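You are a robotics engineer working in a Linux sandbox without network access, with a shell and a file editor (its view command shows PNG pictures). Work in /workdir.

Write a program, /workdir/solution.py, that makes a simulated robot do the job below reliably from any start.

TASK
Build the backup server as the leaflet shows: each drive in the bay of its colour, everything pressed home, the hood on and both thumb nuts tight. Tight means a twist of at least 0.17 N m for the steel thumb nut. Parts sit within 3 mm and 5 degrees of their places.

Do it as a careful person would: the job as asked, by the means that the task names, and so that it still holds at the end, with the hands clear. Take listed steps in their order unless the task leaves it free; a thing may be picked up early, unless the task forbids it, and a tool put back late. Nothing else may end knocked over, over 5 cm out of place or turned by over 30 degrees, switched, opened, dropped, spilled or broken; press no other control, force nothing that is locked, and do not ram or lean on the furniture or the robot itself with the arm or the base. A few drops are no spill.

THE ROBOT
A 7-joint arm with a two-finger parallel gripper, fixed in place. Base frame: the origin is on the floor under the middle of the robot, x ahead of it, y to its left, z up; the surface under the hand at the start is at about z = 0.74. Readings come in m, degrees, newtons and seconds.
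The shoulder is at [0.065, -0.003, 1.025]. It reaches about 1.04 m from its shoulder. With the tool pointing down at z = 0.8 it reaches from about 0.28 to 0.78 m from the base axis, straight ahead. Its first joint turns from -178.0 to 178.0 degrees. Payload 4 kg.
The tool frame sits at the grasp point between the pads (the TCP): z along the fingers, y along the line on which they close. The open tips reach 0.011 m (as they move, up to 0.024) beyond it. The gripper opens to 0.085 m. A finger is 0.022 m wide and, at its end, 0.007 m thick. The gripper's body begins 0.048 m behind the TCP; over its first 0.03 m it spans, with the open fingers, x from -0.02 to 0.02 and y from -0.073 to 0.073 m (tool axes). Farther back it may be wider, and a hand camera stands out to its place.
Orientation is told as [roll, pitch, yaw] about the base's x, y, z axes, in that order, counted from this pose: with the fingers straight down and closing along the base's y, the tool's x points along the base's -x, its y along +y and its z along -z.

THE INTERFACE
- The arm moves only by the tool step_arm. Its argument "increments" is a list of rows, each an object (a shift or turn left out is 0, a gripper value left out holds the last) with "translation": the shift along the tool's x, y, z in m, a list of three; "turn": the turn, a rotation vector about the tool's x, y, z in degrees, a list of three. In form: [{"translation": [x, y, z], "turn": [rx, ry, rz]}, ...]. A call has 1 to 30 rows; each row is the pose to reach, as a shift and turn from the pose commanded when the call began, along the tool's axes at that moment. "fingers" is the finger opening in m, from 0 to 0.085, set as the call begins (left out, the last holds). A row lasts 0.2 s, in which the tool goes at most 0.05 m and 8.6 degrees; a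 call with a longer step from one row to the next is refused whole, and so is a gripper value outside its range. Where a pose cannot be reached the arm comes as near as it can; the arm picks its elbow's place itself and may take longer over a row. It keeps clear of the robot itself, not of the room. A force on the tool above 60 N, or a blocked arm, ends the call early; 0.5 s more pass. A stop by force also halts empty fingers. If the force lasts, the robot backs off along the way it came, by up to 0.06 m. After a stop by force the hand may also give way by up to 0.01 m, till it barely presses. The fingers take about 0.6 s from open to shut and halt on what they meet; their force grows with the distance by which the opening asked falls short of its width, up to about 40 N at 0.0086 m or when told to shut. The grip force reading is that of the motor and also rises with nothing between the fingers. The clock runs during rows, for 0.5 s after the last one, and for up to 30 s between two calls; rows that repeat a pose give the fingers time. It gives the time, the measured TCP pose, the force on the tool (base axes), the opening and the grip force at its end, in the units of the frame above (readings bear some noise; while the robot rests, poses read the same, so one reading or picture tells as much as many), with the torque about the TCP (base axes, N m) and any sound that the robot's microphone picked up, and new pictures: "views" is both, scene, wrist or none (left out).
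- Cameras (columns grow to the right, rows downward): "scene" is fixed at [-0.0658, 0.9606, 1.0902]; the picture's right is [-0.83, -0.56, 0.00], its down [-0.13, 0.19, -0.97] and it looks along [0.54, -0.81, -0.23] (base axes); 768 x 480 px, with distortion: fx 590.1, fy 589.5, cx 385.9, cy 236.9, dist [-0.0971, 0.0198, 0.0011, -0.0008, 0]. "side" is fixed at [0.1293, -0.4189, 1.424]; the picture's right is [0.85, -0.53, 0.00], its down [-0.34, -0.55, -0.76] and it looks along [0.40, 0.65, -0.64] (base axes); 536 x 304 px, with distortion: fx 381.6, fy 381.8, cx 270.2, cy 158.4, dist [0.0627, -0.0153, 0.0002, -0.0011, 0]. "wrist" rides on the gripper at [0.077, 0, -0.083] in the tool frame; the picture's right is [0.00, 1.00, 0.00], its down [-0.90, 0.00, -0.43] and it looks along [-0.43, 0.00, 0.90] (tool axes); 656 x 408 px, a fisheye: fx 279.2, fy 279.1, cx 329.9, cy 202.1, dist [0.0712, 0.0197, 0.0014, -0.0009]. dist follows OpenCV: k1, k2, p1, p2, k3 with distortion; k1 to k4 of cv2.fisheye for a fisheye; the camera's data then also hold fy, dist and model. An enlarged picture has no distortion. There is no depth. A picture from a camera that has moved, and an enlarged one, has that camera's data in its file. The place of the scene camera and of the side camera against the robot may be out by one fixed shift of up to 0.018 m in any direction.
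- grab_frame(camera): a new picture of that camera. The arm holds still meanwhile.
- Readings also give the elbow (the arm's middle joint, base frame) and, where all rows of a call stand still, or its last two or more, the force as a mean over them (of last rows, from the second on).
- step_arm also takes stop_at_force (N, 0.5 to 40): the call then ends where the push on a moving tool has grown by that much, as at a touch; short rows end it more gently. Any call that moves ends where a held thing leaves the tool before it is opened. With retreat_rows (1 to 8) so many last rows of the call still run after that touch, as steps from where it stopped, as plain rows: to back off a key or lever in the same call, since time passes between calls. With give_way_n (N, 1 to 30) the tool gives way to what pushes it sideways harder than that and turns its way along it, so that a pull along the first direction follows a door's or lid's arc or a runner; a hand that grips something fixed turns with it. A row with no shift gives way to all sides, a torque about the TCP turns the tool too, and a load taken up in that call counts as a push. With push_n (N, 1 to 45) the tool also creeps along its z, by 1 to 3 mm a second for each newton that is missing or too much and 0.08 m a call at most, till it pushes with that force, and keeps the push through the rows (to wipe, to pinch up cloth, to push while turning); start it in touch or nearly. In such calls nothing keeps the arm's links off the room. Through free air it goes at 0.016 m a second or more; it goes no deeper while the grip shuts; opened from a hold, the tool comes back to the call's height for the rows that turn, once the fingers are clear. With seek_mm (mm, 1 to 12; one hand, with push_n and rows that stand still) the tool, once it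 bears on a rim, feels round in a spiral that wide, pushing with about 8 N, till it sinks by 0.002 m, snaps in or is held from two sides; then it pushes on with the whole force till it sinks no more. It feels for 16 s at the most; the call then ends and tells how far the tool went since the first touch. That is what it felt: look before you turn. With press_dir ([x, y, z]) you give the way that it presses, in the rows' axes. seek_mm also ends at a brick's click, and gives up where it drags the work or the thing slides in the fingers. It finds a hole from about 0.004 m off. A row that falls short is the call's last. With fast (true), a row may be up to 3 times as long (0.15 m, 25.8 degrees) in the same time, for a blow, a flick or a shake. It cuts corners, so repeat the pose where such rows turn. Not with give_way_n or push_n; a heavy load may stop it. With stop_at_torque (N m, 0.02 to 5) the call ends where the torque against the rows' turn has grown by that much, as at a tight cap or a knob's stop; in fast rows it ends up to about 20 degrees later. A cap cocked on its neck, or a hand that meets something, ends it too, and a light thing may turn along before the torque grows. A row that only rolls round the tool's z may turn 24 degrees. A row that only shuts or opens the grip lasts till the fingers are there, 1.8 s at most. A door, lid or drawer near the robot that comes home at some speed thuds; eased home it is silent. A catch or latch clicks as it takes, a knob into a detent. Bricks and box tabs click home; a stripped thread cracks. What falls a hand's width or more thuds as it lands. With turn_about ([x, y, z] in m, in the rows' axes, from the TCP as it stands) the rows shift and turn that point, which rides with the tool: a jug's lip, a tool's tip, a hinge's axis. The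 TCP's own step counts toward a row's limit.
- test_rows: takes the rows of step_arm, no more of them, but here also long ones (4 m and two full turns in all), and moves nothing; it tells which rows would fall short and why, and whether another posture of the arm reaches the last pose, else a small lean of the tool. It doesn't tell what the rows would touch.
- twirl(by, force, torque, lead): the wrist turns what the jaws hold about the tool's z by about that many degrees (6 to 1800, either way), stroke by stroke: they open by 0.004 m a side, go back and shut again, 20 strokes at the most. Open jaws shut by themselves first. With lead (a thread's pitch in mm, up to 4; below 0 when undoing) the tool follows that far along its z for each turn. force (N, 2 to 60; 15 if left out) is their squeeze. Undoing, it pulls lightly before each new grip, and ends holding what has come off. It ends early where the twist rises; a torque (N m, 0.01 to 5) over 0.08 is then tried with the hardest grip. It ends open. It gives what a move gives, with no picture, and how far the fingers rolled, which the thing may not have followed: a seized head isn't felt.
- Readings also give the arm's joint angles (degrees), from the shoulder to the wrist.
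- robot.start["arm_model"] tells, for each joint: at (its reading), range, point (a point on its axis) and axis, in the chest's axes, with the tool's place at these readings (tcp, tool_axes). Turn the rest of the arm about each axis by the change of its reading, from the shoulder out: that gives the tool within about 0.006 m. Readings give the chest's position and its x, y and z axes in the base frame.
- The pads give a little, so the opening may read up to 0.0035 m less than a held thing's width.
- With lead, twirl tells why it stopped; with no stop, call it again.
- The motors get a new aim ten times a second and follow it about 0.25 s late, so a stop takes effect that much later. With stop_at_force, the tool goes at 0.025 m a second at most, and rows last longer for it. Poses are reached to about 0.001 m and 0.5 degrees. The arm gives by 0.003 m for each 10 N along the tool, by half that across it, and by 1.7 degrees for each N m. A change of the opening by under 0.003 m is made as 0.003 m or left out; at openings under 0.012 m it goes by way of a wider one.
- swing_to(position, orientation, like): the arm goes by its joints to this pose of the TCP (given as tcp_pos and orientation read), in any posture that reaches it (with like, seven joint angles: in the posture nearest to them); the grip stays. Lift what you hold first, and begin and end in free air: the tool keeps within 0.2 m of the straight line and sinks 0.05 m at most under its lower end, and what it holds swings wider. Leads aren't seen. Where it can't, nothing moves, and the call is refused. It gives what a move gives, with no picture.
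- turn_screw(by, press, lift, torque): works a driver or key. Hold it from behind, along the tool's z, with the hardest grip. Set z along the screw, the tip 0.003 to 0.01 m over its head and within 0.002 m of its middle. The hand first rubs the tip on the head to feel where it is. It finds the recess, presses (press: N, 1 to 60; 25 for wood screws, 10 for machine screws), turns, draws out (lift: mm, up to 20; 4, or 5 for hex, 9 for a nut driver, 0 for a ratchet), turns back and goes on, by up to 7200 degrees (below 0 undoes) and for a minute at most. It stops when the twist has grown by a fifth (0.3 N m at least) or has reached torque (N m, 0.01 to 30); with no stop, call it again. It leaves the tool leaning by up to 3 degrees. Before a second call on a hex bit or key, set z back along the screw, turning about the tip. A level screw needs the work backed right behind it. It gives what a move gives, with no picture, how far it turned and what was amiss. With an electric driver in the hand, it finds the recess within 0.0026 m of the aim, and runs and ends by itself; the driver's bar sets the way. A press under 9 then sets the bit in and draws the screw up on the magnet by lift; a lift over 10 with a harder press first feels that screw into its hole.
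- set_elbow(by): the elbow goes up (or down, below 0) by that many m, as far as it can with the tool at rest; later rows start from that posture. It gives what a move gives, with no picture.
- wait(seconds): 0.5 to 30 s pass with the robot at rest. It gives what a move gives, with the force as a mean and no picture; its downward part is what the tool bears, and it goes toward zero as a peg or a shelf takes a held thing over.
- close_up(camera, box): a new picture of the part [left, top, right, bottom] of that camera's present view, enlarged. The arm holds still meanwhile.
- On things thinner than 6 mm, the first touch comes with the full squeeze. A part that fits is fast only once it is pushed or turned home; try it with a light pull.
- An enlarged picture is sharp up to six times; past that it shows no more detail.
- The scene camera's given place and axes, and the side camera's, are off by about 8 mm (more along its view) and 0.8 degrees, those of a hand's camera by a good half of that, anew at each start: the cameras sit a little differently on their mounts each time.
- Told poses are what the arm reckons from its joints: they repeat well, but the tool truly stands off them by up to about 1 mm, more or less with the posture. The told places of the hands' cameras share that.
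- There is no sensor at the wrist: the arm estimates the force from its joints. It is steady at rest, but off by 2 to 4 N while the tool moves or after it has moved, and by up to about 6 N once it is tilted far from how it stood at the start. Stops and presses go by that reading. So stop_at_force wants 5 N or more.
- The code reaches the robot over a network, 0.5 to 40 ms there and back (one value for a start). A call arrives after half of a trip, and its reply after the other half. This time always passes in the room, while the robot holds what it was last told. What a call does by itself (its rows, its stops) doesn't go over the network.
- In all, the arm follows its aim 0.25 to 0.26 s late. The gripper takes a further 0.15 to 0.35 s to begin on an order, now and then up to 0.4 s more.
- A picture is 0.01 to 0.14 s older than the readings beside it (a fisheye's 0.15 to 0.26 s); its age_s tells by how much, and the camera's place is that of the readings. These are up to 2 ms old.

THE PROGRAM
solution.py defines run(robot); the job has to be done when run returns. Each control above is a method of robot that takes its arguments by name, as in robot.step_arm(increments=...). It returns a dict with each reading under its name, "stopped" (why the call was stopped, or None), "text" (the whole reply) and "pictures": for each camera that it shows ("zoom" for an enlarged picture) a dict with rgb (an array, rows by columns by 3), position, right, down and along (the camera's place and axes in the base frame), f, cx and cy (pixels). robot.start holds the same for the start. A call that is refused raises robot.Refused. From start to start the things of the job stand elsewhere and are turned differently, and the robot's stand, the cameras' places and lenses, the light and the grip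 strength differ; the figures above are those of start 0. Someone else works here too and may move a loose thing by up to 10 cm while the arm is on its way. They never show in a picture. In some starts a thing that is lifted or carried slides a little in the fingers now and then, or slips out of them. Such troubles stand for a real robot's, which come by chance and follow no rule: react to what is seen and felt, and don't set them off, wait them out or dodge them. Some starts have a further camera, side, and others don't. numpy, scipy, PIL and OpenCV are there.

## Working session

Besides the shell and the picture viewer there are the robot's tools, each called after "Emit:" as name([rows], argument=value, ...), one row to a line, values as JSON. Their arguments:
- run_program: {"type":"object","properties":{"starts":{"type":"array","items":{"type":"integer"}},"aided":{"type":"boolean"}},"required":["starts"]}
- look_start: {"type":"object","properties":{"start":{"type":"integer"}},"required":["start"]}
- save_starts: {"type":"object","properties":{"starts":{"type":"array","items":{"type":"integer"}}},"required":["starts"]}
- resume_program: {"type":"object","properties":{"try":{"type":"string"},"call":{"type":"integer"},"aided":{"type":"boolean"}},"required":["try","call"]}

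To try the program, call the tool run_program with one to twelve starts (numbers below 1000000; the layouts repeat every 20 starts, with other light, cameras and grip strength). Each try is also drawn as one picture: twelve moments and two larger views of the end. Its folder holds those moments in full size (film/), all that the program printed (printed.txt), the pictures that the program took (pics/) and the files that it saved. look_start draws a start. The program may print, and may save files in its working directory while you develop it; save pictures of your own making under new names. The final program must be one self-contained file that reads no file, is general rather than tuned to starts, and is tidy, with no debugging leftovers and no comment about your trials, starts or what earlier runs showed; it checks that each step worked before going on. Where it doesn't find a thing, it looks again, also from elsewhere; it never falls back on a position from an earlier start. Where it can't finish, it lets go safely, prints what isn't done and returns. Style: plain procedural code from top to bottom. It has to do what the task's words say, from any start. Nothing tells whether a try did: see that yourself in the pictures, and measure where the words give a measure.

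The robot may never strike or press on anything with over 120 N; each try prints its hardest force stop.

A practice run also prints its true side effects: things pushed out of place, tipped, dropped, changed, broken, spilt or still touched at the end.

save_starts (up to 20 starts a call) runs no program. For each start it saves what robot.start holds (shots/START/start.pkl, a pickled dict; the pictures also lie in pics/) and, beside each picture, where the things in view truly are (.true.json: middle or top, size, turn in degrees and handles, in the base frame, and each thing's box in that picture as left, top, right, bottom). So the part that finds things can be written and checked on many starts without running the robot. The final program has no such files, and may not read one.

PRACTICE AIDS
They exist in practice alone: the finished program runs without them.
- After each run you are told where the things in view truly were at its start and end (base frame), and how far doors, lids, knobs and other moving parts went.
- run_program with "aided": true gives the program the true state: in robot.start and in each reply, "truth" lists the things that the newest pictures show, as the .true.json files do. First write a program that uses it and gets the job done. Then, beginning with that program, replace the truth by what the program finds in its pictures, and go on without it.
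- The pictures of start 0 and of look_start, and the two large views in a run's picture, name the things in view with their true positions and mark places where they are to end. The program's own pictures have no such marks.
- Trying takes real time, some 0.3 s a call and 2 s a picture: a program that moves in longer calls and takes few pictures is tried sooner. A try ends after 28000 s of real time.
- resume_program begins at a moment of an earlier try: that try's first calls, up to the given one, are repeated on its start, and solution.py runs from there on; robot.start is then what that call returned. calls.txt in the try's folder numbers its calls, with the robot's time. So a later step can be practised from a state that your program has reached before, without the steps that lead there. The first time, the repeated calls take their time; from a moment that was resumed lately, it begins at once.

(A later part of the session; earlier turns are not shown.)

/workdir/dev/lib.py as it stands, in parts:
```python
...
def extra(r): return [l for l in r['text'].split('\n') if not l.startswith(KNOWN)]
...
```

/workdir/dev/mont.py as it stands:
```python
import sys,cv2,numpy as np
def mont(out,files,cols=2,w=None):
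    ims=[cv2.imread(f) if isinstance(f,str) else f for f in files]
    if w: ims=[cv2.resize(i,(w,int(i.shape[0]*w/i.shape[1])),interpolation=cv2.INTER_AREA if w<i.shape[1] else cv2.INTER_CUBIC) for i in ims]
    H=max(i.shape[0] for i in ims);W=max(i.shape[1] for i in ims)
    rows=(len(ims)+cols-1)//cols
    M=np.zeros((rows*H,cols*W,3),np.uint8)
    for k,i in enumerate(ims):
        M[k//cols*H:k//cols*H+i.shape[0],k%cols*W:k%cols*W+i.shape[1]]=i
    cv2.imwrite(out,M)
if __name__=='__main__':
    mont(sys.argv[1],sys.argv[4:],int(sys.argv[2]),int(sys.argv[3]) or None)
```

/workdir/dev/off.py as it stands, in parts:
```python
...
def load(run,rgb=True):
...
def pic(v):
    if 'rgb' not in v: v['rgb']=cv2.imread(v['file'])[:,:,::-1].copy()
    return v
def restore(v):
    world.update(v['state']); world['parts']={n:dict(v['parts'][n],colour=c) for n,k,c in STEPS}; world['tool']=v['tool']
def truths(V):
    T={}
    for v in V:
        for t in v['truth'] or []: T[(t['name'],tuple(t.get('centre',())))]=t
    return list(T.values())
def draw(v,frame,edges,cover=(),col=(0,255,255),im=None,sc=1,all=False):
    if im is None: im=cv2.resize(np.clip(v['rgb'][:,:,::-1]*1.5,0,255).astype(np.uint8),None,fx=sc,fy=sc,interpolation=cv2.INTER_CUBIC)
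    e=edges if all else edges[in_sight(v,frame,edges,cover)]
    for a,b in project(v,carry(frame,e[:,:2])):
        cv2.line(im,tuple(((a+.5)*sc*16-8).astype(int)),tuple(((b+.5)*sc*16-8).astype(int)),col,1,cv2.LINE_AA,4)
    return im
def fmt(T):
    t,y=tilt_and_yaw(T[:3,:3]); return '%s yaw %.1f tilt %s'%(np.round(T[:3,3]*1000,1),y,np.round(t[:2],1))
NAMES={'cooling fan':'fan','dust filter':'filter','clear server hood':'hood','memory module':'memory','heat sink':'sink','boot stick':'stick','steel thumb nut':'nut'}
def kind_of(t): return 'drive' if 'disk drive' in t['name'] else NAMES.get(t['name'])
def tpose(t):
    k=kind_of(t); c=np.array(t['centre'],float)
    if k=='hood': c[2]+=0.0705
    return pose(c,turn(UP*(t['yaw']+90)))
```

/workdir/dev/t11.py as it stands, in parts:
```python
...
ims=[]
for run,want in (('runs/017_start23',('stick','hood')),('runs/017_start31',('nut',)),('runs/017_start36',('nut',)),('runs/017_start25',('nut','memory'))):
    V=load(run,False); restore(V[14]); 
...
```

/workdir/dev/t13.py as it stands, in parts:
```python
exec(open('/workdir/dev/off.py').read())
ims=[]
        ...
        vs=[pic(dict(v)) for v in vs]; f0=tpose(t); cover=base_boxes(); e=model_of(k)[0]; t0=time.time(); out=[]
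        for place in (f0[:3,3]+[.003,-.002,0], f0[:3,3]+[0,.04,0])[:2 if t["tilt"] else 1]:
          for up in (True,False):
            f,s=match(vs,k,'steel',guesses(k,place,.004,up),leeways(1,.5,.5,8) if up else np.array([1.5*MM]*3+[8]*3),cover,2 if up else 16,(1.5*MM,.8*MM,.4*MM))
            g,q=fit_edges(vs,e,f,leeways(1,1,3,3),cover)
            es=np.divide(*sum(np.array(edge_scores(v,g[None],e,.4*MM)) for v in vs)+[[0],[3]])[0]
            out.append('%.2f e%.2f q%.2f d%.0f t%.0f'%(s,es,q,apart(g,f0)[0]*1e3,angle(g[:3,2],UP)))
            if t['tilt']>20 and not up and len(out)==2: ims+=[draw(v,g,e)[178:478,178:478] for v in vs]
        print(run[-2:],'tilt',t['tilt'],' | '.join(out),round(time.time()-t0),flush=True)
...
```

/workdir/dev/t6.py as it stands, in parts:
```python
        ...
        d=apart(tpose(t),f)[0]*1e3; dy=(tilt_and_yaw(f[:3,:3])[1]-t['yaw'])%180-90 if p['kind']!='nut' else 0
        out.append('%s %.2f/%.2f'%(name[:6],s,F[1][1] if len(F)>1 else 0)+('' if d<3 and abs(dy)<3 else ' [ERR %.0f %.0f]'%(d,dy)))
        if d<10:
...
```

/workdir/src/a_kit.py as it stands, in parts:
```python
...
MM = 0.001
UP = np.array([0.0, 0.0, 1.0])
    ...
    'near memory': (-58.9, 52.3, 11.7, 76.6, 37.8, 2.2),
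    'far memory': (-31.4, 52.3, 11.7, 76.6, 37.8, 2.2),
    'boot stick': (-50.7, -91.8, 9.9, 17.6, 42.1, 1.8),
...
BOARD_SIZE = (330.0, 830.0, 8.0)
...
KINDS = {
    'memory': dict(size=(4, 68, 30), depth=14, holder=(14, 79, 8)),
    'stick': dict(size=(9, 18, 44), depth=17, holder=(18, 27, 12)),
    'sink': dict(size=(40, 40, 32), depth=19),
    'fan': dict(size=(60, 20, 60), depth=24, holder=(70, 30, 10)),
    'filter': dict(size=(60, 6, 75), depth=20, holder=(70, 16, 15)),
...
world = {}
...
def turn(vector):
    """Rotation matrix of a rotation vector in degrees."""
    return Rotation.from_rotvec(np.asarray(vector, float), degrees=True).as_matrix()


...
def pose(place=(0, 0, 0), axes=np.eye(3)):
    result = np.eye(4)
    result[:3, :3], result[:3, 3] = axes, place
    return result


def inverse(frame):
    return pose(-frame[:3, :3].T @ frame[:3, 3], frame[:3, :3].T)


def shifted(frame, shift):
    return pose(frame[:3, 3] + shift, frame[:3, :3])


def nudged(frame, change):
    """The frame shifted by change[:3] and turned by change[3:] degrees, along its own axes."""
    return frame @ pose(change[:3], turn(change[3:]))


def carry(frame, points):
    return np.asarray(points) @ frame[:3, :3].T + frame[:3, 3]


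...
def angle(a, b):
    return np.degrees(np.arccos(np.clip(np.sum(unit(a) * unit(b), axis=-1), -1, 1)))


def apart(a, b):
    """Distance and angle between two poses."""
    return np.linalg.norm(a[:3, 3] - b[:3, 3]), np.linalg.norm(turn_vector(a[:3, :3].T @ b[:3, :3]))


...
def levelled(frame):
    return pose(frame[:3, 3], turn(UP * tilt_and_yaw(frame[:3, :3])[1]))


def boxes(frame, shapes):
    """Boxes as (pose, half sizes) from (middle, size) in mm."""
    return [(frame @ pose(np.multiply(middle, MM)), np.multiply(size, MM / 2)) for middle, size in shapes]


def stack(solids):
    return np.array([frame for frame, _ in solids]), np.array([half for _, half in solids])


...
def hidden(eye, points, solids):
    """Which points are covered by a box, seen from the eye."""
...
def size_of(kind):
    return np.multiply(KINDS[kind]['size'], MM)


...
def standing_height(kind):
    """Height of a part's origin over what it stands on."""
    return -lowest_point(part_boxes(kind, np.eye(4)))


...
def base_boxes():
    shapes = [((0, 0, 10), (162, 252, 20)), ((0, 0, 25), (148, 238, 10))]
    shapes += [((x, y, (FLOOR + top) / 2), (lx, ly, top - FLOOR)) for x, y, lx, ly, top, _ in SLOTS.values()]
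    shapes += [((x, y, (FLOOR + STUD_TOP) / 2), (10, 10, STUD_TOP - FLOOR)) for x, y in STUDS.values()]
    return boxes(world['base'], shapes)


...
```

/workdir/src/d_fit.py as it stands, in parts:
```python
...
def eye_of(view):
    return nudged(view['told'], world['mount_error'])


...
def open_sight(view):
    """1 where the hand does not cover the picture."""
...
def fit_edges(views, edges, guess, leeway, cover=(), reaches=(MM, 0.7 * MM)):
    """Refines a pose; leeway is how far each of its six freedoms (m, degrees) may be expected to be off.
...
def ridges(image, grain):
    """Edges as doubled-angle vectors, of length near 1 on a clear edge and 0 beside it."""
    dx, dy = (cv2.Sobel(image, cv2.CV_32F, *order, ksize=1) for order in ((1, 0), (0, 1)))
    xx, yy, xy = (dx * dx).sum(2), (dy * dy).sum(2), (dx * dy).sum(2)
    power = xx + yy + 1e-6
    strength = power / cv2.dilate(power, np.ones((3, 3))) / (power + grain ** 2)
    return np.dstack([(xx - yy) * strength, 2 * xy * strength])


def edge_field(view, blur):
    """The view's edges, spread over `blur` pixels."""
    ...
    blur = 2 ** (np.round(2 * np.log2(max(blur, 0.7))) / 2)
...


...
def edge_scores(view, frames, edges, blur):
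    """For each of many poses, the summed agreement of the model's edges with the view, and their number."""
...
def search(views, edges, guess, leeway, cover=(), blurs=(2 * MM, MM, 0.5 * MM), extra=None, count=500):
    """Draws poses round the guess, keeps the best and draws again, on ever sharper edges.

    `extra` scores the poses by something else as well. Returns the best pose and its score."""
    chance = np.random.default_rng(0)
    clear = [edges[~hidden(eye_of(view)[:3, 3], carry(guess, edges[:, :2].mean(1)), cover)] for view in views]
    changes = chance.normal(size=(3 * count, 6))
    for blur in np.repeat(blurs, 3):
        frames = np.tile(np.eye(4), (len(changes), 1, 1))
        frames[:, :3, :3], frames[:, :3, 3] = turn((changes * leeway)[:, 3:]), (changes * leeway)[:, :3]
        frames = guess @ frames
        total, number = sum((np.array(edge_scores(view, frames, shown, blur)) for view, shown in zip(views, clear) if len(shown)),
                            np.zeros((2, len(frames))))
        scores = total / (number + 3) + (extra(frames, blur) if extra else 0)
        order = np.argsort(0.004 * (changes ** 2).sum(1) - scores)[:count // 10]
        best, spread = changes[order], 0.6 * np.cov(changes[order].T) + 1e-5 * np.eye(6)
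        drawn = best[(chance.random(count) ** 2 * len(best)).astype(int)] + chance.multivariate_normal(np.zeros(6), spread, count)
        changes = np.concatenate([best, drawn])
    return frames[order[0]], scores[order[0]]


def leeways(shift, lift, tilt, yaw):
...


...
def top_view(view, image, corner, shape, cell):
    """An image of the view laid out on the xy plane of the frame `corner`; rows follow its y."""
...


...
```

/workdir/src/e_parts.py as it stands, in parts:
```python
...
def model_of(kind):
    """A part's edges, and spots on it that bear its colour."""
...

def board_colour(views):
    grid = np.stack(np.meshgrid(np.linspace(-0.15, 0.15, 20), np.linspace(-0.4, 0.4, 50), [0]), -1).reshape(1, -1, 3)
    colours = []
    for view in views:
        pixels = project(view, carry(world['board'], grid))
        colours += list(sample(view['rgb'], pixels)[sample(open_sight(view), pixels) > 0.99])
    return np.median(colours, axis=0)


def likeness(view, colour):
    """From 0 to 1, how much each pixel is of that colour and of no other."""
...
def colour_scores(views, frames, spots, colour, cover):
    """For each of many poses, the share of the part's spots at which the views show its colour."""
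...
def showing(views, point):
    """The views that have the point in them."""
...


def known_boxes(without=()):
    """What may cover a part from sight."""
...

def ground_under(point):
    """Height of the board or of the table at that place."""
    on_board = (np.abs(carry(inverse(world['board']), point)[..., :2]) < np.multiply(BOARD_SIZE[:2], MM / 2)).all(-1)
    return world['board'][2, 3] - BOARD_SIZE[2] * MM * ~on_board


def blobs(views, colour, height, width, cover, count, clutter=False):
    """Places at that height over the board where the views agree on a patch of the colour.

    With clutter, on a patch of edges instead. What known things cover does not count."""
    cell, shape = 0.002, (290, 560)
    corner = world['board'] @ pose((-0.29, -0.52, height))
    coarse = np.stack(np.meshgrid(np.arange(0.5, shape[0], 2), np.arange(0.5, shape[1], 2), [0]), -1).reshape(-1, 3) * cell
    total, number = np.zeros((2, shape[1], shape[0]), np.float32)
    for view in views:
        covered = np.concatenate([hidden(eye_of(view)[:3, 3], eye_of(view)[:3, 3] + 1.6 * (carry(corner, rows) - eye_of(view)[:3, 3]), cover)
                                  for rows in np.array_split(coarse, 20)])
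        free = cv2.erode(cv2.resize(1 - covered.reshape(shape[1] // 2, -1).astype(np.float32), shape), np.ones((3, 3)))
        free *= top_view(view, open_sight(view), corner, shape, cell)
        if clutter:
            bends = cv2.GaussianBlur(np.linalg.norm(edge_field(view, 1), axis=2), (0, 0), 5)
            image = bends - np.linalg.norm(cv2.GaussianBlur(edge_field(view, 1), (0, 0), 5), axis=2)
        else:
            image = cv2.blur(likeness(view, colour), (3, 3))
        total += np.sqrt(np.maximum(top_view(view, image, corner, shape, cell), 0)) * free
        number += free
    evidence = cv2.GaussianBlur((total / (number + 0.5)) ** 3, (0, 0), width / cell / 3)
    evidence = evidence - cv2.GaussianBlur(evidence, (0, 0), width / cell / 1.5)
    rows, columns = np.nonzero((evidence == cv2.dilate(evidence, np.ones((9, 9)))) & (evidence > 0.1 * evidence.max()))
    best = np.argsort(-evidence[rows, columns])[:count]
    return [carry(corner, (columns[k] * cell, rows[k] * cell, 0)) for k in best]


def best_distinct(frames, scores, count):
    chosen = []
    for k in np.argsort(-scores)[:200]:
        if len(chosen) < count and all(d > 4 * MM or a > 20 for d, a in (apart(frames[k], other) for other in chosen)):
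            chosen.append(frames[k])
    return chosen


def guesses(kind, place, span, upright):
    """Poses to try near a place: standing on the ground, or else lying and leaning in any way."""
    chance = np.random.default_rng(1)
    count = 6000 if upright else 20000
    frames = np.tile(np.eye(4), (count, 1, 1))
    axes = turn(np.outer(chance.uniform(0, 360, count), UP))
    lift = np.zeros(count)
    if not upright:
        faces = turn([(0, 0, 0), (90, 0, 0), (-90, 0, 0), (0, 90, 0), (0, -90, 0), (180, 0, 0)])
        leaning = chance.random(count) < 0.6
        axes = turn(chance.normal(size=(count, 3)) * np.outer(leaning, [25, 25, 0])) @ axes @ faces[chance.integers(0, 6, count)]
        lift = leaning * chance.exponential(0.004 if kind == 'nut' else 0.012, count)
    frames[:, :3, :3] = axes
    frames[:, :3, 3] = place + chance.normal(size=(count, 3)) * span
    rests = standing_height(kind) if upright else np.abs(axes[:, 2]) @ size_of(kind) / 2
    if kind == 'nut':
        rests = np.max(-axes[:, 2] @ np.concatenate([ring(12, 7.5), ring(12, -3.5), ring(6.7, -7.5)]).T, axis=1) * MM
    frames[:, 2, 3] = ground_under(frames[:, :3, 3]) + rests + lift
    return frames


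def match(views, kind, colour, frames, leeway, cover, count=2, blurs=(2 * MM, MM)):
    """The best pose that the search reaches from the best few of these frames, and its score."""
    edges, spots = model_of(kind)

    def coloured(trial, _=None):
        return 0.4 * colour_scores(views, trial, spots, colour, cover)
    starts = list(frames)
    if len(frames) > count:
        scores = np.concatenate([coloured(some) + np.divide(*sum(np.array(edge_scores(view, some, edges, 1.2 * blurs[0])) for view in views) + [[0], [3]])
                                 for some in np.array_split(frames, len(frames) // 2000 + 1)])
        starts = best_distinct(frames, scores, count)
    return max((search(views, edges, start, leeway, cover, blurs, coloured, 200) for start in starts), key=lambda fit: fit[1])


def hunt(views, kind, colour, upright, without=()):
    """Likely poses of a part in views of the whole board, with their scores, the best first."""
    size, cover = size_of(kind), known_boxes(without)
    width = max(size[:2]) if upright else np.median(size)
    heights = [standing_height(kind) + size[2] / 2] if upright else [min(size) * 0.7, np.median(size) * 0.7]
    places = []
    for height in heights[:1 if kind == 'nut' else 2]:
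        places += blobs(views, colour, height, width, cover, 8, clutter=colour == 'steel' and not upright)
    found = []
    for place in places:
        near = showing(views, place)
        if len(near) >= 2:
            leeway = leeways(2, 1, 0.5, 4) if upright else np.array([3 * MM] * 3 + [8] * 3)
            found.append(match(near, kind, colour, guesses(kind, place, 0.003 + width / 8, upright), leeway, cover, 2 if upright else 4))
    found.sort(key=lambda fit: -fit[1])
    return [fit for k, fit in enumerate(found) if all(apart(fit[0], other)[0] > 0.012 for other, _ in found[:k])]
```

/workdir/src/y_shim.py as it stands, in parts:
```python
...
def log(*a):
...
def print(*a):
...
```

View /workdir/v/a.png

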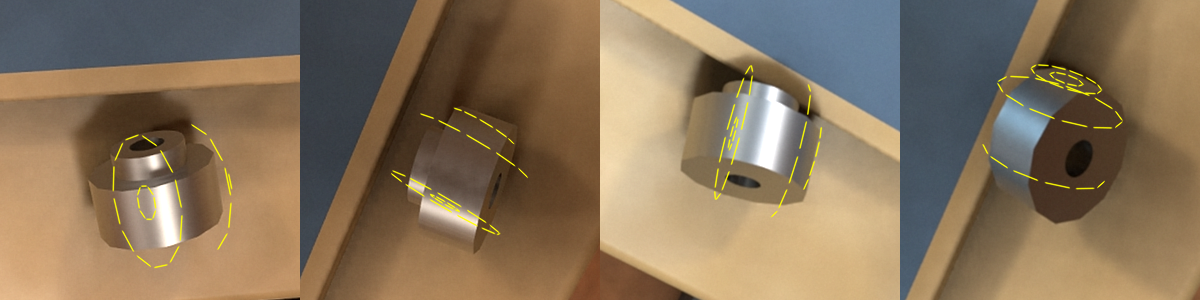

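```bash
cd /workdir && cat > dev/t14.py <<'EOF'
exec(open('/workdir/dev/off.py').read())
ims=[]
for run in ['runs/017_start31','runs/017_start36','runs/017_start30']:
    V=load(run,False); restore(V[14]); groups={}; world['board_colour']=board_colour([pic(dict(v)) for v in V[7:14]])
    for v in V[14:]: groups.setdefault(tuple(np.round(v['args'][0],4)),[]).append(v)
    for key,vs in groups.items():
        T=[t for t in truths(vs) if kind_of(t)]
        t=min(T,key=lambda t:np.linalg.norm(tpose(t)[:2,3]-key[:2])); k=kind_of(t)
        if k!='nut' or not t['tilt']: continue
        vs=[pic(dict(v)) for v in vs]; f0=tpose(t); cover=base_boxes(); e,sp=model_of(k)
        best=max((search(vs,e,pose(f0[:3,3],turn(UP*a)@turn([0,-t['tilt'],0])@turn(UP*b)),leeways(1,1,5,8),cover,(MM,.5*MM,.3*MM),count=200) for a in range(-40,41,20) for b in (0,15)),key=lambda x:x[1])
        g,q=fit_edges(vs,e,best[0],leeways(1,1,3,3),cover)
        print(run,fmt(g),'q',q,[round(np.divide(*sum(np.array(edge_scores(v,g[None],e,b*MM)) for v in vs)+[[0],[3]])[0],2) for b in (2,1.2,.8,.4,.25)],colour_scores(vs,g[None],sp,'steel',cover))
        ims+=[draw(v,g,e)[178:478,178:478] for v in vs]
        for v in vs:
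            F=edge_field(v,1.5); h=np.dstack([(np.arctan2(F[...,1],F[...,0])/np.pi*90+90),np.full(F.shape[:2],255),np.clip(np.linalg.norm(F,axis=2)*400,0,255)]).astype(np.uint8)
            ims.append(cv2.cvtColor(h,cv2.COLOR_HSV2BGR)[178:478,178:478])
mont('v/a.png',ims,4,300)
EOF
python dev/t14.py
```

```text
runs/017_start31 [429.5 207.2 750.1] yaw 22.2 tilt [ 16.  -88.4] q 0.92694694 [np.float64(0.17), np.float64(0.37), np.float64(0.4), np.float64(0.41), np.float64(0.41)] [0.29705459]
runs/017_start36 [286.7 374.8 749. ] yaw 9.3 tilt [ 11.  -54.2] q 0.9104474 [np.float64(0.12), np.float64(0.33), np.float64(0.39), np.float64(0.41), np.float64(0.38)] [0.00142655]
runs/017_start30 [436.4  13.2 746.6] yaw -4.1 tilt [ -0.1 -15. ] q 0.96895874 [np.float64(0.63), np.float64(0.62), np.float64(0.59), np.float64(0.46), np.float64(0.39)] [0.73235777]
```

View /workdir/v/a.png

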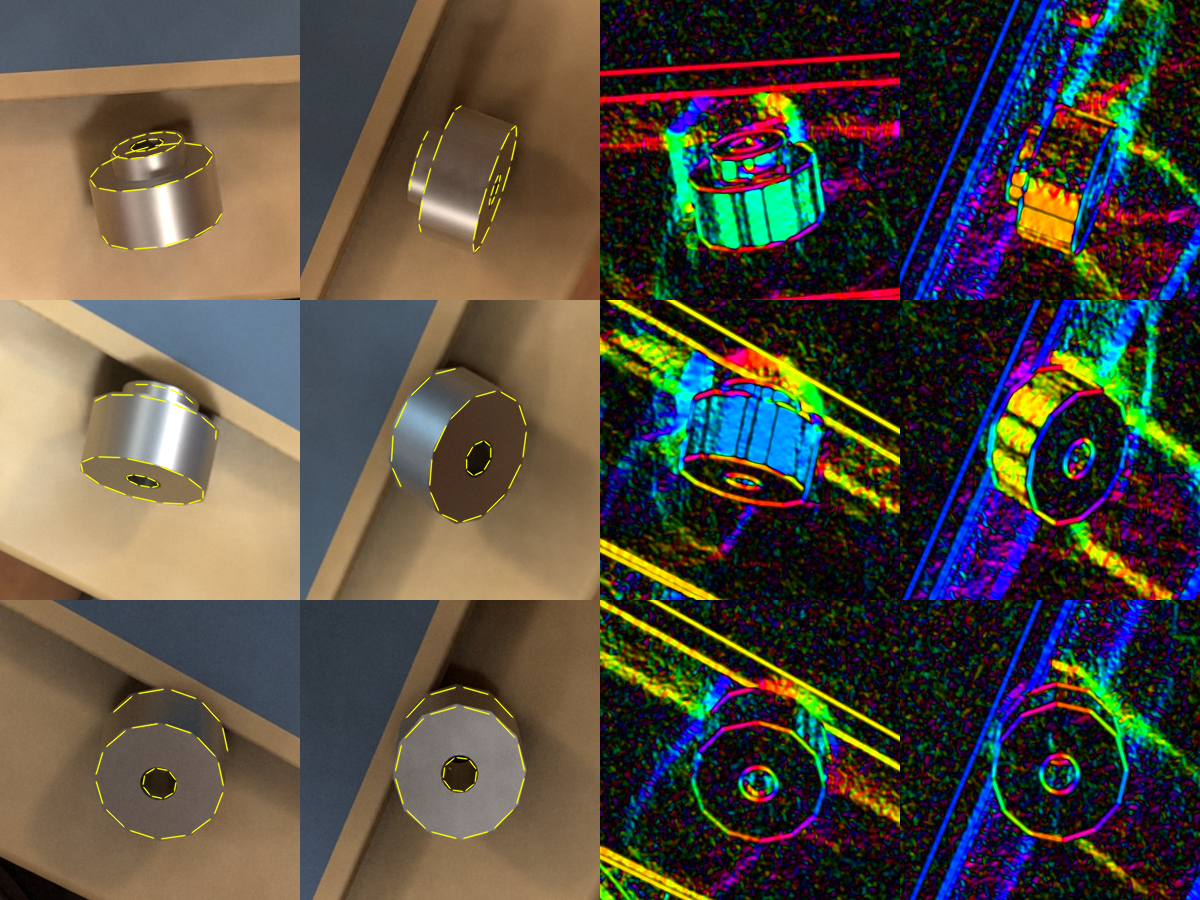

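```bash
cd /workdir && python - <<'EOF'
s=open('src/d_fit.py').read()
s=s.replace("""    strength = power / cv2.dilate(power, np.ones((3, 3))) / (power + grain ** 2)
""","""    sharp = cv2.morphologyEx(np.sqrt(power), cv2.MORPH_TOPHAT, np.ones((7, 7))) ** 2
    strength = sharp / (sharp + grain ** 2) / cv2.dilate(power, np.ones((3, 3)))
""").replace("of length near 1 on a clear edge and 0 beside it.","of length near 1 on a sharp edge and 0 beside it or on soft shading.")
open('src/d_fit.py','w').write(s)
EOF
python dev/t14.py; python dev/t13.py | grep -v "tilt 0"
```

```text
runs/017_start31 [429.5 207.2 750.1] yaw 23.3 tilt [ 16.  -88.4] q 0.9298398 [np.float64(0.51), np.float64(0.49), np.float64(0.46), np.float64(0.42), np.float64(0.4)] [0.29682611]
runs/017_start36 [286.7 374.8 748.9] yaw 8.8 tilt [ 11.  -54.2] q 0.90810317 [np.float64(0.44), np.float64(0.46), np.float64(0.46), np.float64(0.43), np.float64(0.4)] [0.00141146]
runs/017_start30 [436.4  13.1 746.6] yaw -2.4 tilt [ -0.3 -15. ] q 0.9683631 [np.float64(0.53), np.float64(0.56), np.float64(0.54), np.float64(0.44), np.float64(0.37)] [0.7348894]
25 tilt 15 0.70 e0.41 q0.67 d2 t4 | 0.92 e0.56 q1.00 d1 t15 | 0.07 e0.04 q0.12 d39 t0 | 0.33 e0.31 q0.47 d54 t102 2
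26 tilt 15 0.78 e0.54 q0.88 d2 t8 | 0.93 e0.55 q0.98 d2 t14 | 0.09 e0.07 q0.17 d26 t3 | 0.33 e0.28 q0.32 d38 t101 2
30 tilt 15 0.62 e0.36 q0.62 d3 t5 | 0.75 e0.42 q0.95 d3 t15 | 0.05 e0.05 q0.12 d27 t1 | 0.24 e0.24 q0.41 d34 t93 2
31 tilt 90 0.30 e0.12 q0.32 d4 t2 | 0.52 e0.16 q0.44 d5 t70 | 0.08 e0.05 q0.19 d26 t2 | 0.33 e0.18 q0.27 d49 t103 2
36 tilt 55 0.31 e0.17 q0.49 d5 t2 | 0.45 e0.27 q0.48 d6 t81 | 0.10 e0.05 q0.16 d25 t1 | 0.34 e0.29 q0.39 d48 t88 2
37 tilt 14 0.72 e0.45 q0.87 d2 t7 | 0.83 e0.47 q0.99 d2 t14 | 0.05 e0.06 q0.17 d26 t4 | 0.27 e0.25 q0.36 d53 t98 2
```

View /workdir/v/a.png

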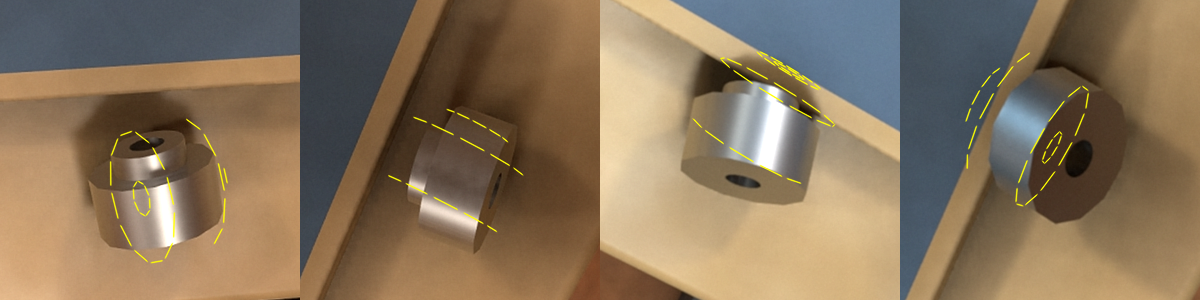

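```bash
cd /workdir && python - <<'EOF'
s=open('src/e_parts.py').read()
a=s.index('def best_distinct'); b=s.index('def guesses')
s=s[:a]+'''def symmetries(kind):
    """The turns that leave a part's outline as it is; the first half of a plain box's keep its top up."""
    if kind == 'nut':
        return turn(np.outer(np.arange(0, 360, 30), UP))
    return turn([(0, 0, 0), (0, 0, 180), (180, 0, 0), (0, 180, 0)][:2 if kind in ('stick', 'sink', 'hood') else 4])


def nearest_twin(kind, frame, other):
    """The pose with the same outline as `frame` that is turned least from the other."""
    twins = frame[:3, :3] @ symmetries(kind)
    return pose(frame[:3, 3], twins[np.argmax((twins * other[:3, :3]).sum((1, 2)))])


def best_distinct(kind, frames, scores, count):
    chosen, left = [], frames[np.argsort(-scores)[:1500]]
    while len(left) and len(chosen) < count:
        chosen.append(left[0])
        alike = np.einsum('sij,nij->ns', left[0][:3, :3] @ symmetries(kind), left[:, :3, :3]).max(1) > 2.85
        left = left[~alike | (np.linalg.norm(left[:, :3, 3] - left[0][:3, 3], axis=1) > 4 * MM)]
    return chosen


'''+s[b:]
a=s.index('def match'); b=s.index('def hunt')
s=s[:a]+'''def match(views, kind, colour, frames, leeway, cover, count=2, blurs=(2 * MM, MM)):
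    """The poses that the search reaches from the best few of these frames, with their scores, the best first."""
    edges, spots = model_of(kind)

    def coloured(trial):
        level = trial[:, 2, 2] > 0.9 if kind == 'nut' else 1
        return 0.4 * colour_scores(views, trial, spots, colour, cover) * level
    starts = list(frames)
    if len(frames) > count:
        scores = []
        for some in np.array_split(frames, len(frames) // 2000 + 1):
            total, number = sum(np.array(edge_scores(view, some, edges, 1.2 * blurs[0])) for view in views)
            scores.append(coloured(some) + total / np.sqrt((number + 3) * (number.mean() + 3)))
        starts = best_distinct(kind, frames, np.concatenate(scores), count)
    return sorted((search(views, edges, start, leeway, cover, blurs, coloured, 200) for start in starts), key=lambda fit: -fit[1])


'''+s[b:]
s=s.replace("leeway, cover, 2 if upright else 4))","leeway, cover, 2 if upright else 4)[0])")
open('src/e_parts.py','w').write(s)
s=open('src/d_fit.py').read()
s=s.replace("extra(frames, blur)","extra(frames)")
open('src/d_fit.py','w').write(s)
s=open('dev/t13.py').read()
s=s.replace("f,s=match(","F=match(").replace("            g,q=fit_edges(vs,e,f,leeways(1,1,3,3),cover)\n","            g,q,s=max(((*fit_edges(vs,e,f,leeways(1,1,3,3),cover),s) for f,s in F[:4]),key=lambda x:x[1]+x[2]); out.append(str(np.round([s for f,s in F[:5]],2))) if t['tilt']>20 and len(out)==1 else 0\n").replace("len(out)==2","len(out)==3")
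open('dev/t13.py','w').write(s)
EOF
python dev/t13.py | grep -v "tilt 0"
```

```text
25 tilt 15 0.70 e0.41 q0.67 d2 t4 | 0.92 e0.56 q1.00 d1 t15 | 0.08 e0.07 q0.20 d28 t0 | 0.30 e0.30 q0.39 d54 t103 2
26 tilt 15 0.76 e0.52 q0.86 d2 t8 | 0.92 e0.53 q0.98 d2 t15 | 0.09 e0.05 q0.22 d27 t2 | 0.29 e0.30 q0.44 d44 t102 2
30 tilt 15 0.62 e0.38 q0.74 d3 t7 | 0.75 e0.44 q0.97 d3 t15 | 0.05 e0.06 q0.15 d25 t2 | 0.26 e0.25 q0.46 d48 t101 2
31 tilt 90 0.27 e0.17 q0.50 d6 t2 | [0.4  0.35 0.33 0.33 0.29] | 0.40 e0.37 q0.96 d1 t90 | 0.08 e0.05 q0.19 d26 t2 | 0.23 e0.20 q0.41 d34 t77 2
36 tilt 55 0.30 e0.18 q0.41 d5 t3 | [0.38 0.3  0.3  0.28 0.28] | 0.38 e0.27 q0.55 d8 t5 | 0.10 e0.05 q0.16 d25 t1 | 0.31 e0.32 q0.42 d46 t78 2
37 tilt 14 0.73 e0.45 q0.86 d2 t7 | 0.83 e0.47 q0.99 d2 t14 | 0.05 e0.06 q0.17 d26 t4 | 0.30 e0.30 q0.39 d50 t101 2
```

```bash
cd /workdir && python - <<'EOF'
s=open('src/e_parts.py').read()
s=s.replace("count = 6000 if upright else 20000","count = 6000 if upright else 50000")
s=s.replace("""np.outer(leaning, [25, 25, 0]))""","""np.outer(leaning, [1, 1, 0]) * (45 if kind == 'nut' else 25))""")
s=s.replace("chance.exponential(0.004 if kind == 'nut' else 0.012, count)","chance.exponential(0.0015 if kind == 'nut' else 0.01, count)")
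open('src/e_parts.py','w').write(s)
EOF
sed -i 's/for run in sorted(glob.glob(.runs\/017\*.)):/for run in sorted(glob.glob("runs\/017_start3[016]")):/; s/(f0\[:3,3\]+\[.003,-.002,0\], f0\[:3,3\]+\[0,.04,0\])\[:2 if t\["tilt"\] else 1\]/(f0[:3,3]+[.003,-.002,0], f0[:3,3]+[-.004,.003,0],f0[:3,3]+[0.001,.006,0])[:3 if t["tilt"] else 0]/; s/for up in (True,False)/for up in (False,)/; s/else 16,/else 24,/' dev/t13.py; python dev/t13.py | grep -v "tilt 0"
cat > dev/t15.py <<'EOF'
exec(open('/workdir/dev/off.py').read())
for run in sorted(glob.glob(sys.argv[1])):
    V=load(run,False); restore(V[14]); T=[t for t in truths(V[7:14]) if kind_of(t)]; S=[pic(v) for v in V[7:14]]
    world['board_colour']=board_colour(S); t0=time.time()
    for name,p in world['parts'].items():
        ts=[t for t in T if kind_of(t)==p['kind'] and (p['kind']!='drive' or p['colour'] in t['name'])]
        if p['kind']=='nut': ts=sorted(ts,key=lambda t:t['tilt']); t=ts[0] if name=='near nut' else None; tt=ts[-1]
        else: t=ts[-1 if name=='near memory' else 0]
        if t: p['pose']=tpose(t)
    F=hunt(S,'nut','steel',False)
    print(run,tt['tilt'],round(time.time()-t0),['%.2f d%.0f t%.0f'%(s,apart(f,tpose(tt))[0]*1e3,angle(f[:3,2],UP)) for f,s in F])
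EOF
python dev/t15.py 'runs/017_start3[016]'
```

```text
30 tilt 15 0.75 e0.44 q0.97 d3 t15 | 0.74 e0.44 q0.97 d3 t15 | 0.75 e0.44 q0.97 d3 t15 4
31 tilt 90 0.41 e0.42 q0.93 d1 t90 | [0.42 0.35 0.34 0.33 0.32] | 0.42 e0.42 q0.93 d1 t90 | 0.40 e0.37 q0.96 d1 t90 3
36 tilt 55 0.35 e0.22 q0.52 d4 t20 | [0.38 0.38 0.37 0.36 0.36] | 0.38 e0.27 q0.57 d7 t5 | 0.37 e0.23 q0.58 d4 t27 3
runs/017_start30 15 7 ['0.59 d417 t56', '0.55 d142 t69', '0.47 d196 t80', '0.44 d113 t90', '0.40 d176 t105', '0.38 d704 t103', '0.38 d458 t61']
runs/017_start31 90 8 ['0.54 d164 t90', '0.54 d194 t102', '0.50 d393 t113', '0.47 d394 t115', '0.47 d470 t71', '0.44 d367 t79', '0.38 d553 t101', '0.36 d12 t81']
runs/017_start36 55 8 ['0.53 d4 t20', '0.52 d357 t109', '0.48 d254 t73', '0.47 d287 t94', '0.43 d361 t115', '0.42 d578 t98', '0.40 d425 t73']
```

```bash
cd /workdir && python - <<'EOF'
s=open('src/e_parts.py').read()
a=s.index('def blobs'); b=s.index('def symmetries')
s=s[:a]+'''def blobs(views, colour, height, width, cover, count):
    """Places at that height over the board where the views agree on a patch of the colour.

    With no colour, on a patch that is unlike its surroundings. What known things cover does not count."""
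    cell, shape = 0.002, (290, 560)
    corner = world['board'] @ pose((-0.29, -0.52, height))
    coarse = np.stack(np.meshgrid(np.arange(0.5, shape[0], 2), np.arange(0.5, shape[1], 2), [0]), -1).reshape(-1, 3) * cell
    total, number = np.zeros((2, shape[1], shape[0]), np.float32)
    for view in views:
        eye = eye_of(view)[:3, 3]
        covered = np.concatenate([hidden(eye, eye + 1.6 * (carry(corner, rows) - eye), cover) for rows in np.array_split(coarse, 20)])
        free = cv2.erode(cv2.resize(1 - covered.reshape(shape[1] // 2, -1).astype(np.float32), shape), np.ones((3, 3)))
        free *= top_view(view, open_sight(view), corner, shape, cell)
        if colour:
            patch = top_view(view, cv2.blur(likeness(view, colour), (3, 3)), corner, shape, cell)
        else:
            laid_out = top_view(view, np.log(cv2.blur(view['rgb'].astype(np.float32), (3, 3)) + 8), corner, shape, cell)
            contrasts = [np.abs(laid_out - np.roll(laid_out, int(side * width / cell), axis)).max(2) for side in (-1.2, 1.2) for axis in (0, 1)]
            patch = np.clip(np.min(contrasts, axis=0) / 0.25, 0, 1)
        total += np.sqrt(np.maximum(patch, 0)) * free
        number += free
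    evidence = cv2.GaussianBlur((total / (number + 0.5)) ** 3, (0, 0), width / cell / 3)
    evidence = evidence - cv2.GaussianBlur(evidence, (0, 0), width / cell / 1.5)
    rows, columns = np.nonzero((evidence == cv2.dilate(evidence, np.ones((9, 9)))) & (evidence > 0.1 * evidence.max()))
    best = np.argsort(-evidence[rows, columns])[:count]
    DBG.append(evidence)
    return [carry(corner, (columns[k] * cell, rows[k] * cell, 0)) for k in best]


'''+s[b:]
s=s.replace("blobs(views, colour, height, width, cover, 8, clutter=colour == 'steel' and not upright)","blobs(views, colour if upright or colour != 'steel' else None, height, width, cover, 8)")
open('src/e_parts.py','w').write(s)
s=open('dev/t15.py').read()
s=s[:s.index('    F=hunt')]+'''    P=blobs(S,None,.006,.024,known_boxes(),8); E=DBG[-1]; ims.append(np.dstack([np.clip(E*1200,0,255).astype(np.uint8)]*3))
    print(run,tt['tilt'],round(time.time()-t0),np.round(E.max(),2),['d%.0f'%(np.linalg.norm(p[:2]-tpose(tt)[:2,3])*1e3) for p in P])
mont('v/a.png',ims,10,150)
'''
s=s.replace("for run in","DBG=[];ims=[]\nfor run in")
open('dev/t15.py','w').write(s)
EOF
python dev/t15.py 'runs/017_start*'
```

```text
runs/017_start23 0 1 0.31 ['d2', 'd174', 'd173', 'd68', 'd259', 'd225', 'd598', 'd91']
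runs/017_start24 0 1 0.26 ['d1', 'd93', 'd153', 'd30', 'd774', 'd135', 'd190', 'd71']
runs/017_start25 15 1 0.25 ['d241', 'd207', 'd166', 'd4', 'd347', 'd661', 'd330', 'd264']
runs/017_start26 15 1 0.25 ['d215', 'd176', 'd3', 'd648', 'd331', 'd272', 'd416', 'd318']
runs/017_start29 0 1 0.27 ['d2', 'd163', 'd88', 'd784', 'd136', 'd33', 'd202', 'd174']
runs/017_start30 15 1 0.23 ['d7', 'd189', 'd327', 'd117', 'd171', 'd718', 'd469', 'd257']
runs/017_start31 90 1 0.27 ['d326', 'd4', 'd417', 'd541', 'd438', 'd434', 'd375', 'd379']
runs/017_start34 0 1 0.3 ['d4', 'd169', 'd143', 'd672', 'd109', 'd280', 'd267', 'd342']
runs/017_start36 55 1 0.24 ['d283', 'd395', 'd2', 'd256', 'd141', 'd567', 'd547', 'd183']
runs/017_start37 14 1 0.2 ['d301', 'd208', 'd246', 'd397', 'd612', 'd6', 'd279', 'd422']
```

View /workdir/v/a.png

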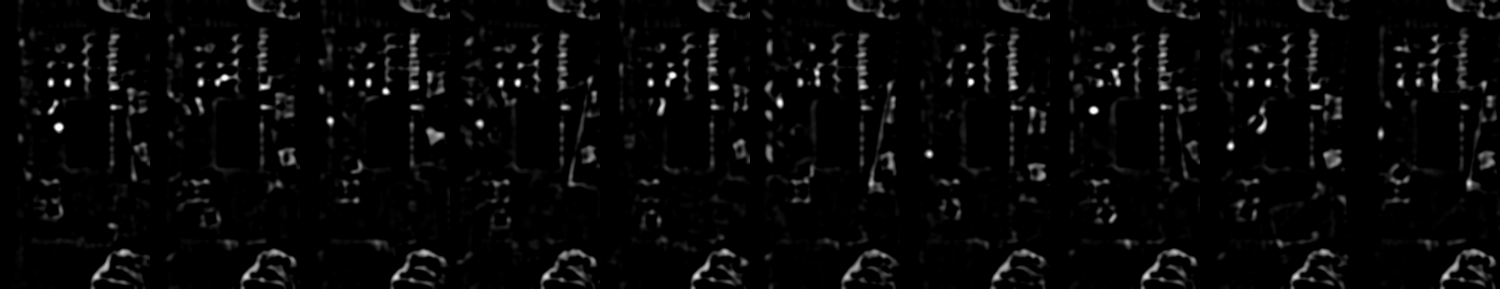

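```bash
cd /workdir && python - <<'EOF'
s=open('src/e_parts.py').read()
s=s.replace("    DBG.append(evidence)\n","")
s=s.replace("""    def coloured(trial):
        level = trial[:, 2, 2] > 0.9 if kind == 'nut' else 1
        return 0.4 * colour_scores(views, trial, spots, colour, cover) * level
""","""    def coloured(trial):
        return 0.4 * colour_scores(views, trial, spots, colour, cover) if colour else 0
""")
s=s.replace("""    frames[:, 2, 3] = ground_under(frames[:, :3, 3]) + rests + lift
""","""    frames[:, 2, 3] = ground_under(frames[:, :3, 3]) + rests + lift + chance.normal(size=count) * MM
""")
s=s.replace("""    evidence = evidence - cv2.GaussianBlur(evidence, (0, 0), width / cell / 1.5)
""","""    evidence = evidence - cv2.GaussianBlur(evidence, (0, 0), width / cell / 1.5)
    if not colour:
        evidence[:, -55:] = evidence[:40] = evidence[-60:] = 0
""")
a=s.index('def hunt')
s=s[:a]+'''def hunt(views, kind, colour, without=()):
    """Where a part may stand upright in views of the whole board: poses with their scores, the best first."""
    size, cover = size_of(kind), known_boxes(without)
    found = []
    for place in blobs(views, colour, standing_height(kind) + size[2] / 2, max(size[:2]), cover, 8):
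        near = showing(views, place)
        if len(near) >= 2 and (kind != 'fan holder' or on_board(place, -0.02)):
            found.append(match(near, kind, colour, guesses(kind, place, 0.003 + max(size[:2]) / 8, True), leeways(2, 1, 0.5, 4), cover)[0])
    found.sort(key=lambda fit: -fit[1])
    return [fit for k, fit in enumerate(found) if all(apart(fit[0], other)[0] > 0.012 for other, _ in found[:k])]


def closest_fit(views, name, frames, leeway, count=1, lying=False):
    """The best fit that close views give from these frames: its pose and the share of its edges confirmed."""
    part, cover = world['parts'][name], known_boxes([name])
    colour = None if lying and part['colour'] == 'steel' else part['colour']
    edges, spots = model_of(part['kind'])
    fits = match(views, part['kind'], colour, frames, leeway, cover, count, (1.5 * MM, 0.8 * MM, 0.4 * MM))
    fits = [fit_edges(views, edges, frame, leeway, cover) for frame, _ in fits[:3]]
    frame, share = max(fits, key=lambda fit: fit[1])
    painted = part['colour'] == 'steel' or colour_scores(views, frame[None], spots, part['colour'], cover)[0] > 0.25
    return frame, share * painted


def standing(kind, frame):
    """The pose set upright on the ground."""
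    return shifted(levelled(frame), UP * (ground_under(frame[:3, 3]) + standing_height(kind) - frame[2, 3]))


def recheck(views, name, frame):
    """The pose of a part that is about where it was, and the share of its edges confirmed."""
    kind = world['parts'][name]['kind']
    upright = standing(kind, frame)
    fits = []
    if apart(upright, frame)[0] < 5 * MM and angle(frame[:3, 2], UP) < 6:
        fits.append(closest_fit(views, name, [upright], leeways(2, 0.7, 0.3, 8 if kind == 'nut' else 2)))
    if not fits or fits[0][1] < 0.8:
        found, share = closest_fit(views, name, [frame], leeways(2.5, 2.5, 6, 6))
        fits.append((found, share - 0.08 * len(fits)))
    return max(fits, key=lambda fit: fit[1])


def recognise(views, name, place):
    """The pose of a part that stands, leans or lies near a place, and the share of its edges confirmed."""
    kind = world['parts'][name]['kind']
    span = 0.003 + max(size_of(kind)) / 12
    frame, share = closest_fit(views, name, guesses(kind, place, 2 * span, True), leeways(2, 0.7, 0.3, 5), 4)
    best = recheck(views, name, frame)
    if best[1] < 0.8:
        frame, share = closest_fit(views, name, guesses(kind, place, span, False), leeways(2, 2, 7, 7), 24, lying=True)
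        best = max(best, (frame, share - 0.04), key=lambda fit: fit[1])
    return best
'''
s=s.replace('''def ground_under(point):
    """Height of the board or of the table at that place."""
    on_board = (np.abs(carry(inverse(world['board']), point)[..., :2]) < np.multiply(BOARD_SIZE[:2], MM / 2)).all(-1)
    return world['board'][2, 3] - BOARD_SIZE[2] * MM * ~on_board
''','''def on_board(point, border=0.0):
    return (np.abs(carry(inverse(world['board']), point)[..., :2]) < np.multiply(BOARD_SIZE[:2], MM / 2) + border).all(-1)


def ground_under(point):
    """Height of the board or of the table at that place."""
    return world['board'][2, 3] - BOARD_SIZE[2] * MM * ~on_board(point)
''')
open('src/e_parts.py','w').write(s)
EOF
cat > dev/t16.py <<'EOF'
exec(open('/workdir/dev/off.py').read())
NM={'nut':'near nut','stick':'boot stick','sink':'heat sink','memory':'far memory'}
for run in sorted(glob.glob(sys.argv[1])):
    V=load(run,False); restore(V[14]); groups={}; world['board_colour']=board_colour([pic(dict(v)) for v in V[7:14]]); out=[]; t0=time.time()
    for t in truths(V[7:14]):
        k=kind_of(t)
        if k and 'holder' in KINDS[k] and k!='fan':
            h=KINDS[k]['holder']; world['holders']=world['holders']+boxes(shifted(tpose(t),-UP*standing_height(k)),[((0,0,h[2]/2),h)])
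    for v in V[14:]: groups.setdefault(tuple(np.round(v['args'][0],4)),[]).append(v)
    for key,vs in groups.items():
        T=[t for t in truths(vs) if kind_of(t)]
        t=min(T,key=lambda t:np.linalg.norm(tpose(t)[:2,3]-key[:2])); k=kind_of(t)
        name=NM.get(k,k) if k!='drive' else t['name'].replace('disk ','')
        vs=[pic(dict(v)) for v in vs]; f0=tpose(t)
        g,q=recognise(vs,name,f0[:3,3]+[.003,-.004,0])
        _,q2=recheck(vs,name,nudged(f0,np.array([.012,.012,0,0,0,5])))
        out.append('%s %.2f/%.2f'%(k[:4],q,q2)+(' d%.0f t%.0f/%d'%(apart(g,f0)[0]*1e3,angle(g[:3,2],UP),t['tilt']) if apart(g,f0)[0]>.002 or angle(g[:3,2],UP)>2 or t['tilt'] else ''))
    print(run[-2:],round(time.time()-t0),' | '.join(out),flush=True)
EOF
(python dev/t16.py 'runs/017_start2*' > v/o1.txt & python dev/t16.py 'runs/017_start3*' > v/o2.txt; wait; cat v/o1.txt v/o2.txt)
```

```text
23 13 stic 0.97/0.00 | driv 0.90/0.30 | filt 0.94/0.51 | driv 0.82/0.28 | fan 0.95/0.45 | nut 0.99/0.24 | nut 0.97/0.37 | memo 0.88/0.69 d3 t4/0 | memo 0.89/0.69 | sink 0.81/0.63 | hood 0.85/0.00 d3 t5/0
24 19 stic 0.93/0.42 | driv 0.83/0.31 | filt 0.96/0.66 | nut 0.94/0.27 | driv 0.83/0.12 | fan 0.90/0.43 | memo 0.87/0.73 | memo 0.92/0.62 d2 t0/0 | nut 0.92/0.74 | hood 0.62/0.00 d1 t4/0 | sink 0.79/0.59 d2 t0/0
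25 17 stic 0.97/0.50 | driv 0.94/0.38 | filt 0.93/0.51 | driv 0.93/0.28 | fan 0.92/0.37 | nut 0.98/0.22 | nut 0.92/0.31 d1 t15/15 | sink 0.97/0.58 | memo 0.83/0.00 d50 t2/0 | memo 0.81/0.61 d1 t3/0 | hood 0.96/0.00
26 21 stic 0.92/0.38 | driv 0.81/0.21 | filt 0.94/0.47 | driv 0.79/0.32 | fan 0.92/0.40 | nut 0.88/0.32 d2 t15/15 | nut 0.94/0.26 | memo 0.88/0.74 d50 t0/0 | memo 0.77/0.74 | hood 0.72/0.00 | sink 0.89/0.58
29 16 stic 0.91/0.37 | driv 0.96/0.37 | filt 0.89/0.55 | nut 0.84/0.18 | driv 0.92/0.53 | fan 0.86/0.53 | nut 0.85/0.41 | memo 1.00/0.61 d3 t0/0 | memo 0.86/0.49 d4 t3/0 | hood 0.85/0.53 d3 t5/0 | sink 0.93/0.65
30 15 stic 0.81/0.47 d2 t0/0 | driv 0.93/0.50 | filt 0.89/0.61 | fan 0.87/0.53 | driv 0.73/0.41 | nut 0.91/0.78 d3 t15/15 | nut 0.88/0.24 d2 t0/0 | sink 0.89/0.57 | memo 0.95/0.56 | memo 0.96/0.55 d2 t0/0 | hood 0.69/0.00
31 18 stic 0.94/0.50 | driv 0.94/0.36 | filt 0.93/0.59 | fan 0.89/0.50 | driv 0.83/0.23 | nut 0.95/0.31 | nut 0.93/0.38 d1 t90/90 | memo 1.00/0.72 d51 t0/0 | memo 1.00/0.72 | hood 0.68/0.00 d2 t7/0 | sink 0.89/0.60
34 20 stic 0.94/0.28 | driv 0.91/0.27 | filt 0.91/0.35 | fan 0.75/0.40 | driv 0.93/0.27 | nut 0.95/0.58 | nut 0.99/0.36 | memo 0.88/0.53 d3 t6/0 | memo 0.82/0.67 | hood 0.61/0.00 | sink 0.86/0.57
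36 24 stic 0.83/0.38 | driv 0.97/0.28 | filt 0.96/0.54 | nut 0.94/0.27 | driv 0.92/0.19 | fan 0.97/0.62 | nut 0.49/0.35 d6 t82/55 | memo 0.83/0.00 d3 t175/0 | memo 0.76/0.64 | sink 0.70/0.61 | hood 0.63/0.31
37 22 stic 0.89/0.36 | driv 0.77/0.33 | filt 0.96/0.61 | fan 0.80/0.44 | driv 0.87/0.51 | nut 0.92/0.35 | nut 0.92/0.26 d2 t14/14 | sink 0.80/0.42 | memo 0.90/0.76 d50 t0/0 | memo 0.84/0.73 | hood 0.78/0.00
```

```bash
cd /workdir && cat > dev/t17.py <<'EOF'
exec(open('/workdir/dev/off.py').read())
run='runs/017_start36'
V=load(run,False); restore(V[14]); world['board_colour']=board_colour([pic(dict(v)) for v in V[7:14]])
vs=[pic(v) for v in V[14:] if np.linalg.norm(v['args'][0][:2]-[.287,.375])<.005]
T=pose(np.array([286.7,374.8,748.9])*MM,turn([11,-54.2,0])@turn(UP*9)); e,sp=model_of('nut')
print(fmt(world['board']),len(vs))
G=guesses('nut',T[:3,3]+[.003,-.004,0],.005,False)
d=np.linalg.norm(G[:,:3,3]-T[:3,3],axis=1)*1e3; a=angle(G[:,:3,2],T[:3,2])
for b in (2.5,1.8,1.2):
    tot,num=np.concatenate([sum(np.array(edge_scores(v,s,e,b*MM)) for v in vs) for s in np.array_split(G,25)],axis=1)
    sc=tot/np.sqrt((num+3)*(num.mean()+3)); rank=np.argsort(np.argsort(-sc))
    near=np.argsort(d+a/6)[:6]; print(b,[(round(d[k],1),int(a[k]),round(float(sc[k]),2),int(rank[k])) for k in near],sc.max())
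    t,n=sum(np.array(edge_scores(v,T[None],e,b*MM)) for v in vs); print(t/np.sqrt((n+3)*(num.mean()+3)))
for k in near: f,s=search(vs,e,G[k],leeways(2,2,7,7),(),(1.5*MM,.8*MM,.4*MM),None,200); print(apart(f,T),s)
EOF
python dev/t17.py
```

```text
[459.2 330.5 748. ] yaw -0.2 tilt [0. 0.] 2
2.5 [(np.float64(2.5), 7, 0.39, 3830), (np.float64(2.1), 10, 0.35, 5444), (np.float64(1.8), 12, 0.35, 5344), (np.float64(3.0), 6, 0.4, 3413), (np.float64(2.7), 8, 0.37, 4407), (np.float64(3.0), 6, 0.38, 4140)] 0.7599013
[0.41224182]
1.8 [(np.float64(2.5), 7, 0.36, 2633), (np.float64(2.1), 10, 0.31, 4147), (np.float64(1.8), 12, 0.33, 3580), (np.float64(3.0), 6, 0.39, 1624), (np.float64(2.7), 8, 0.32, 3872), (np.float64(3.0), 6, 0.33, 3373)] 0.650468
[0.41224182]
1.2 [(np.float64(2.5), 7, 0.24, 1589), (np.float64(2.1), 10, 0.19, 4246), (np.float64(1.8), 12, 0.22, 2392), (np.float64(3.0), 6, 0.33, 166), (np.float64(2.7), 8, 0.18, 4875), (np.float64(3.0), 6, 0.19, 4182)] 0.41573912
[0.42673346]
(np.float64(0.00022083462576640592), np.float64(177.1169797323553)) 0.46150482632141226
(np.float64(0.00015462729663311375), np.float64(85.47470072049637)) 0.47074174452506495
(np.float64(7.652088753639254e-05), np.float64(95.05349621881072)) 0.4764466285148437
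(np.float64(9.165085386026074e-05), np.float64(85.52606358805279)) 0.4733837899034988
(np.float64(4.832060610463514e-05), np.float64(113.88712331530479)) 0.47524220046361887
(np.float64(0.00011861068948032608), np.float64(125.71190597899073)) 0.48203926947711123
```

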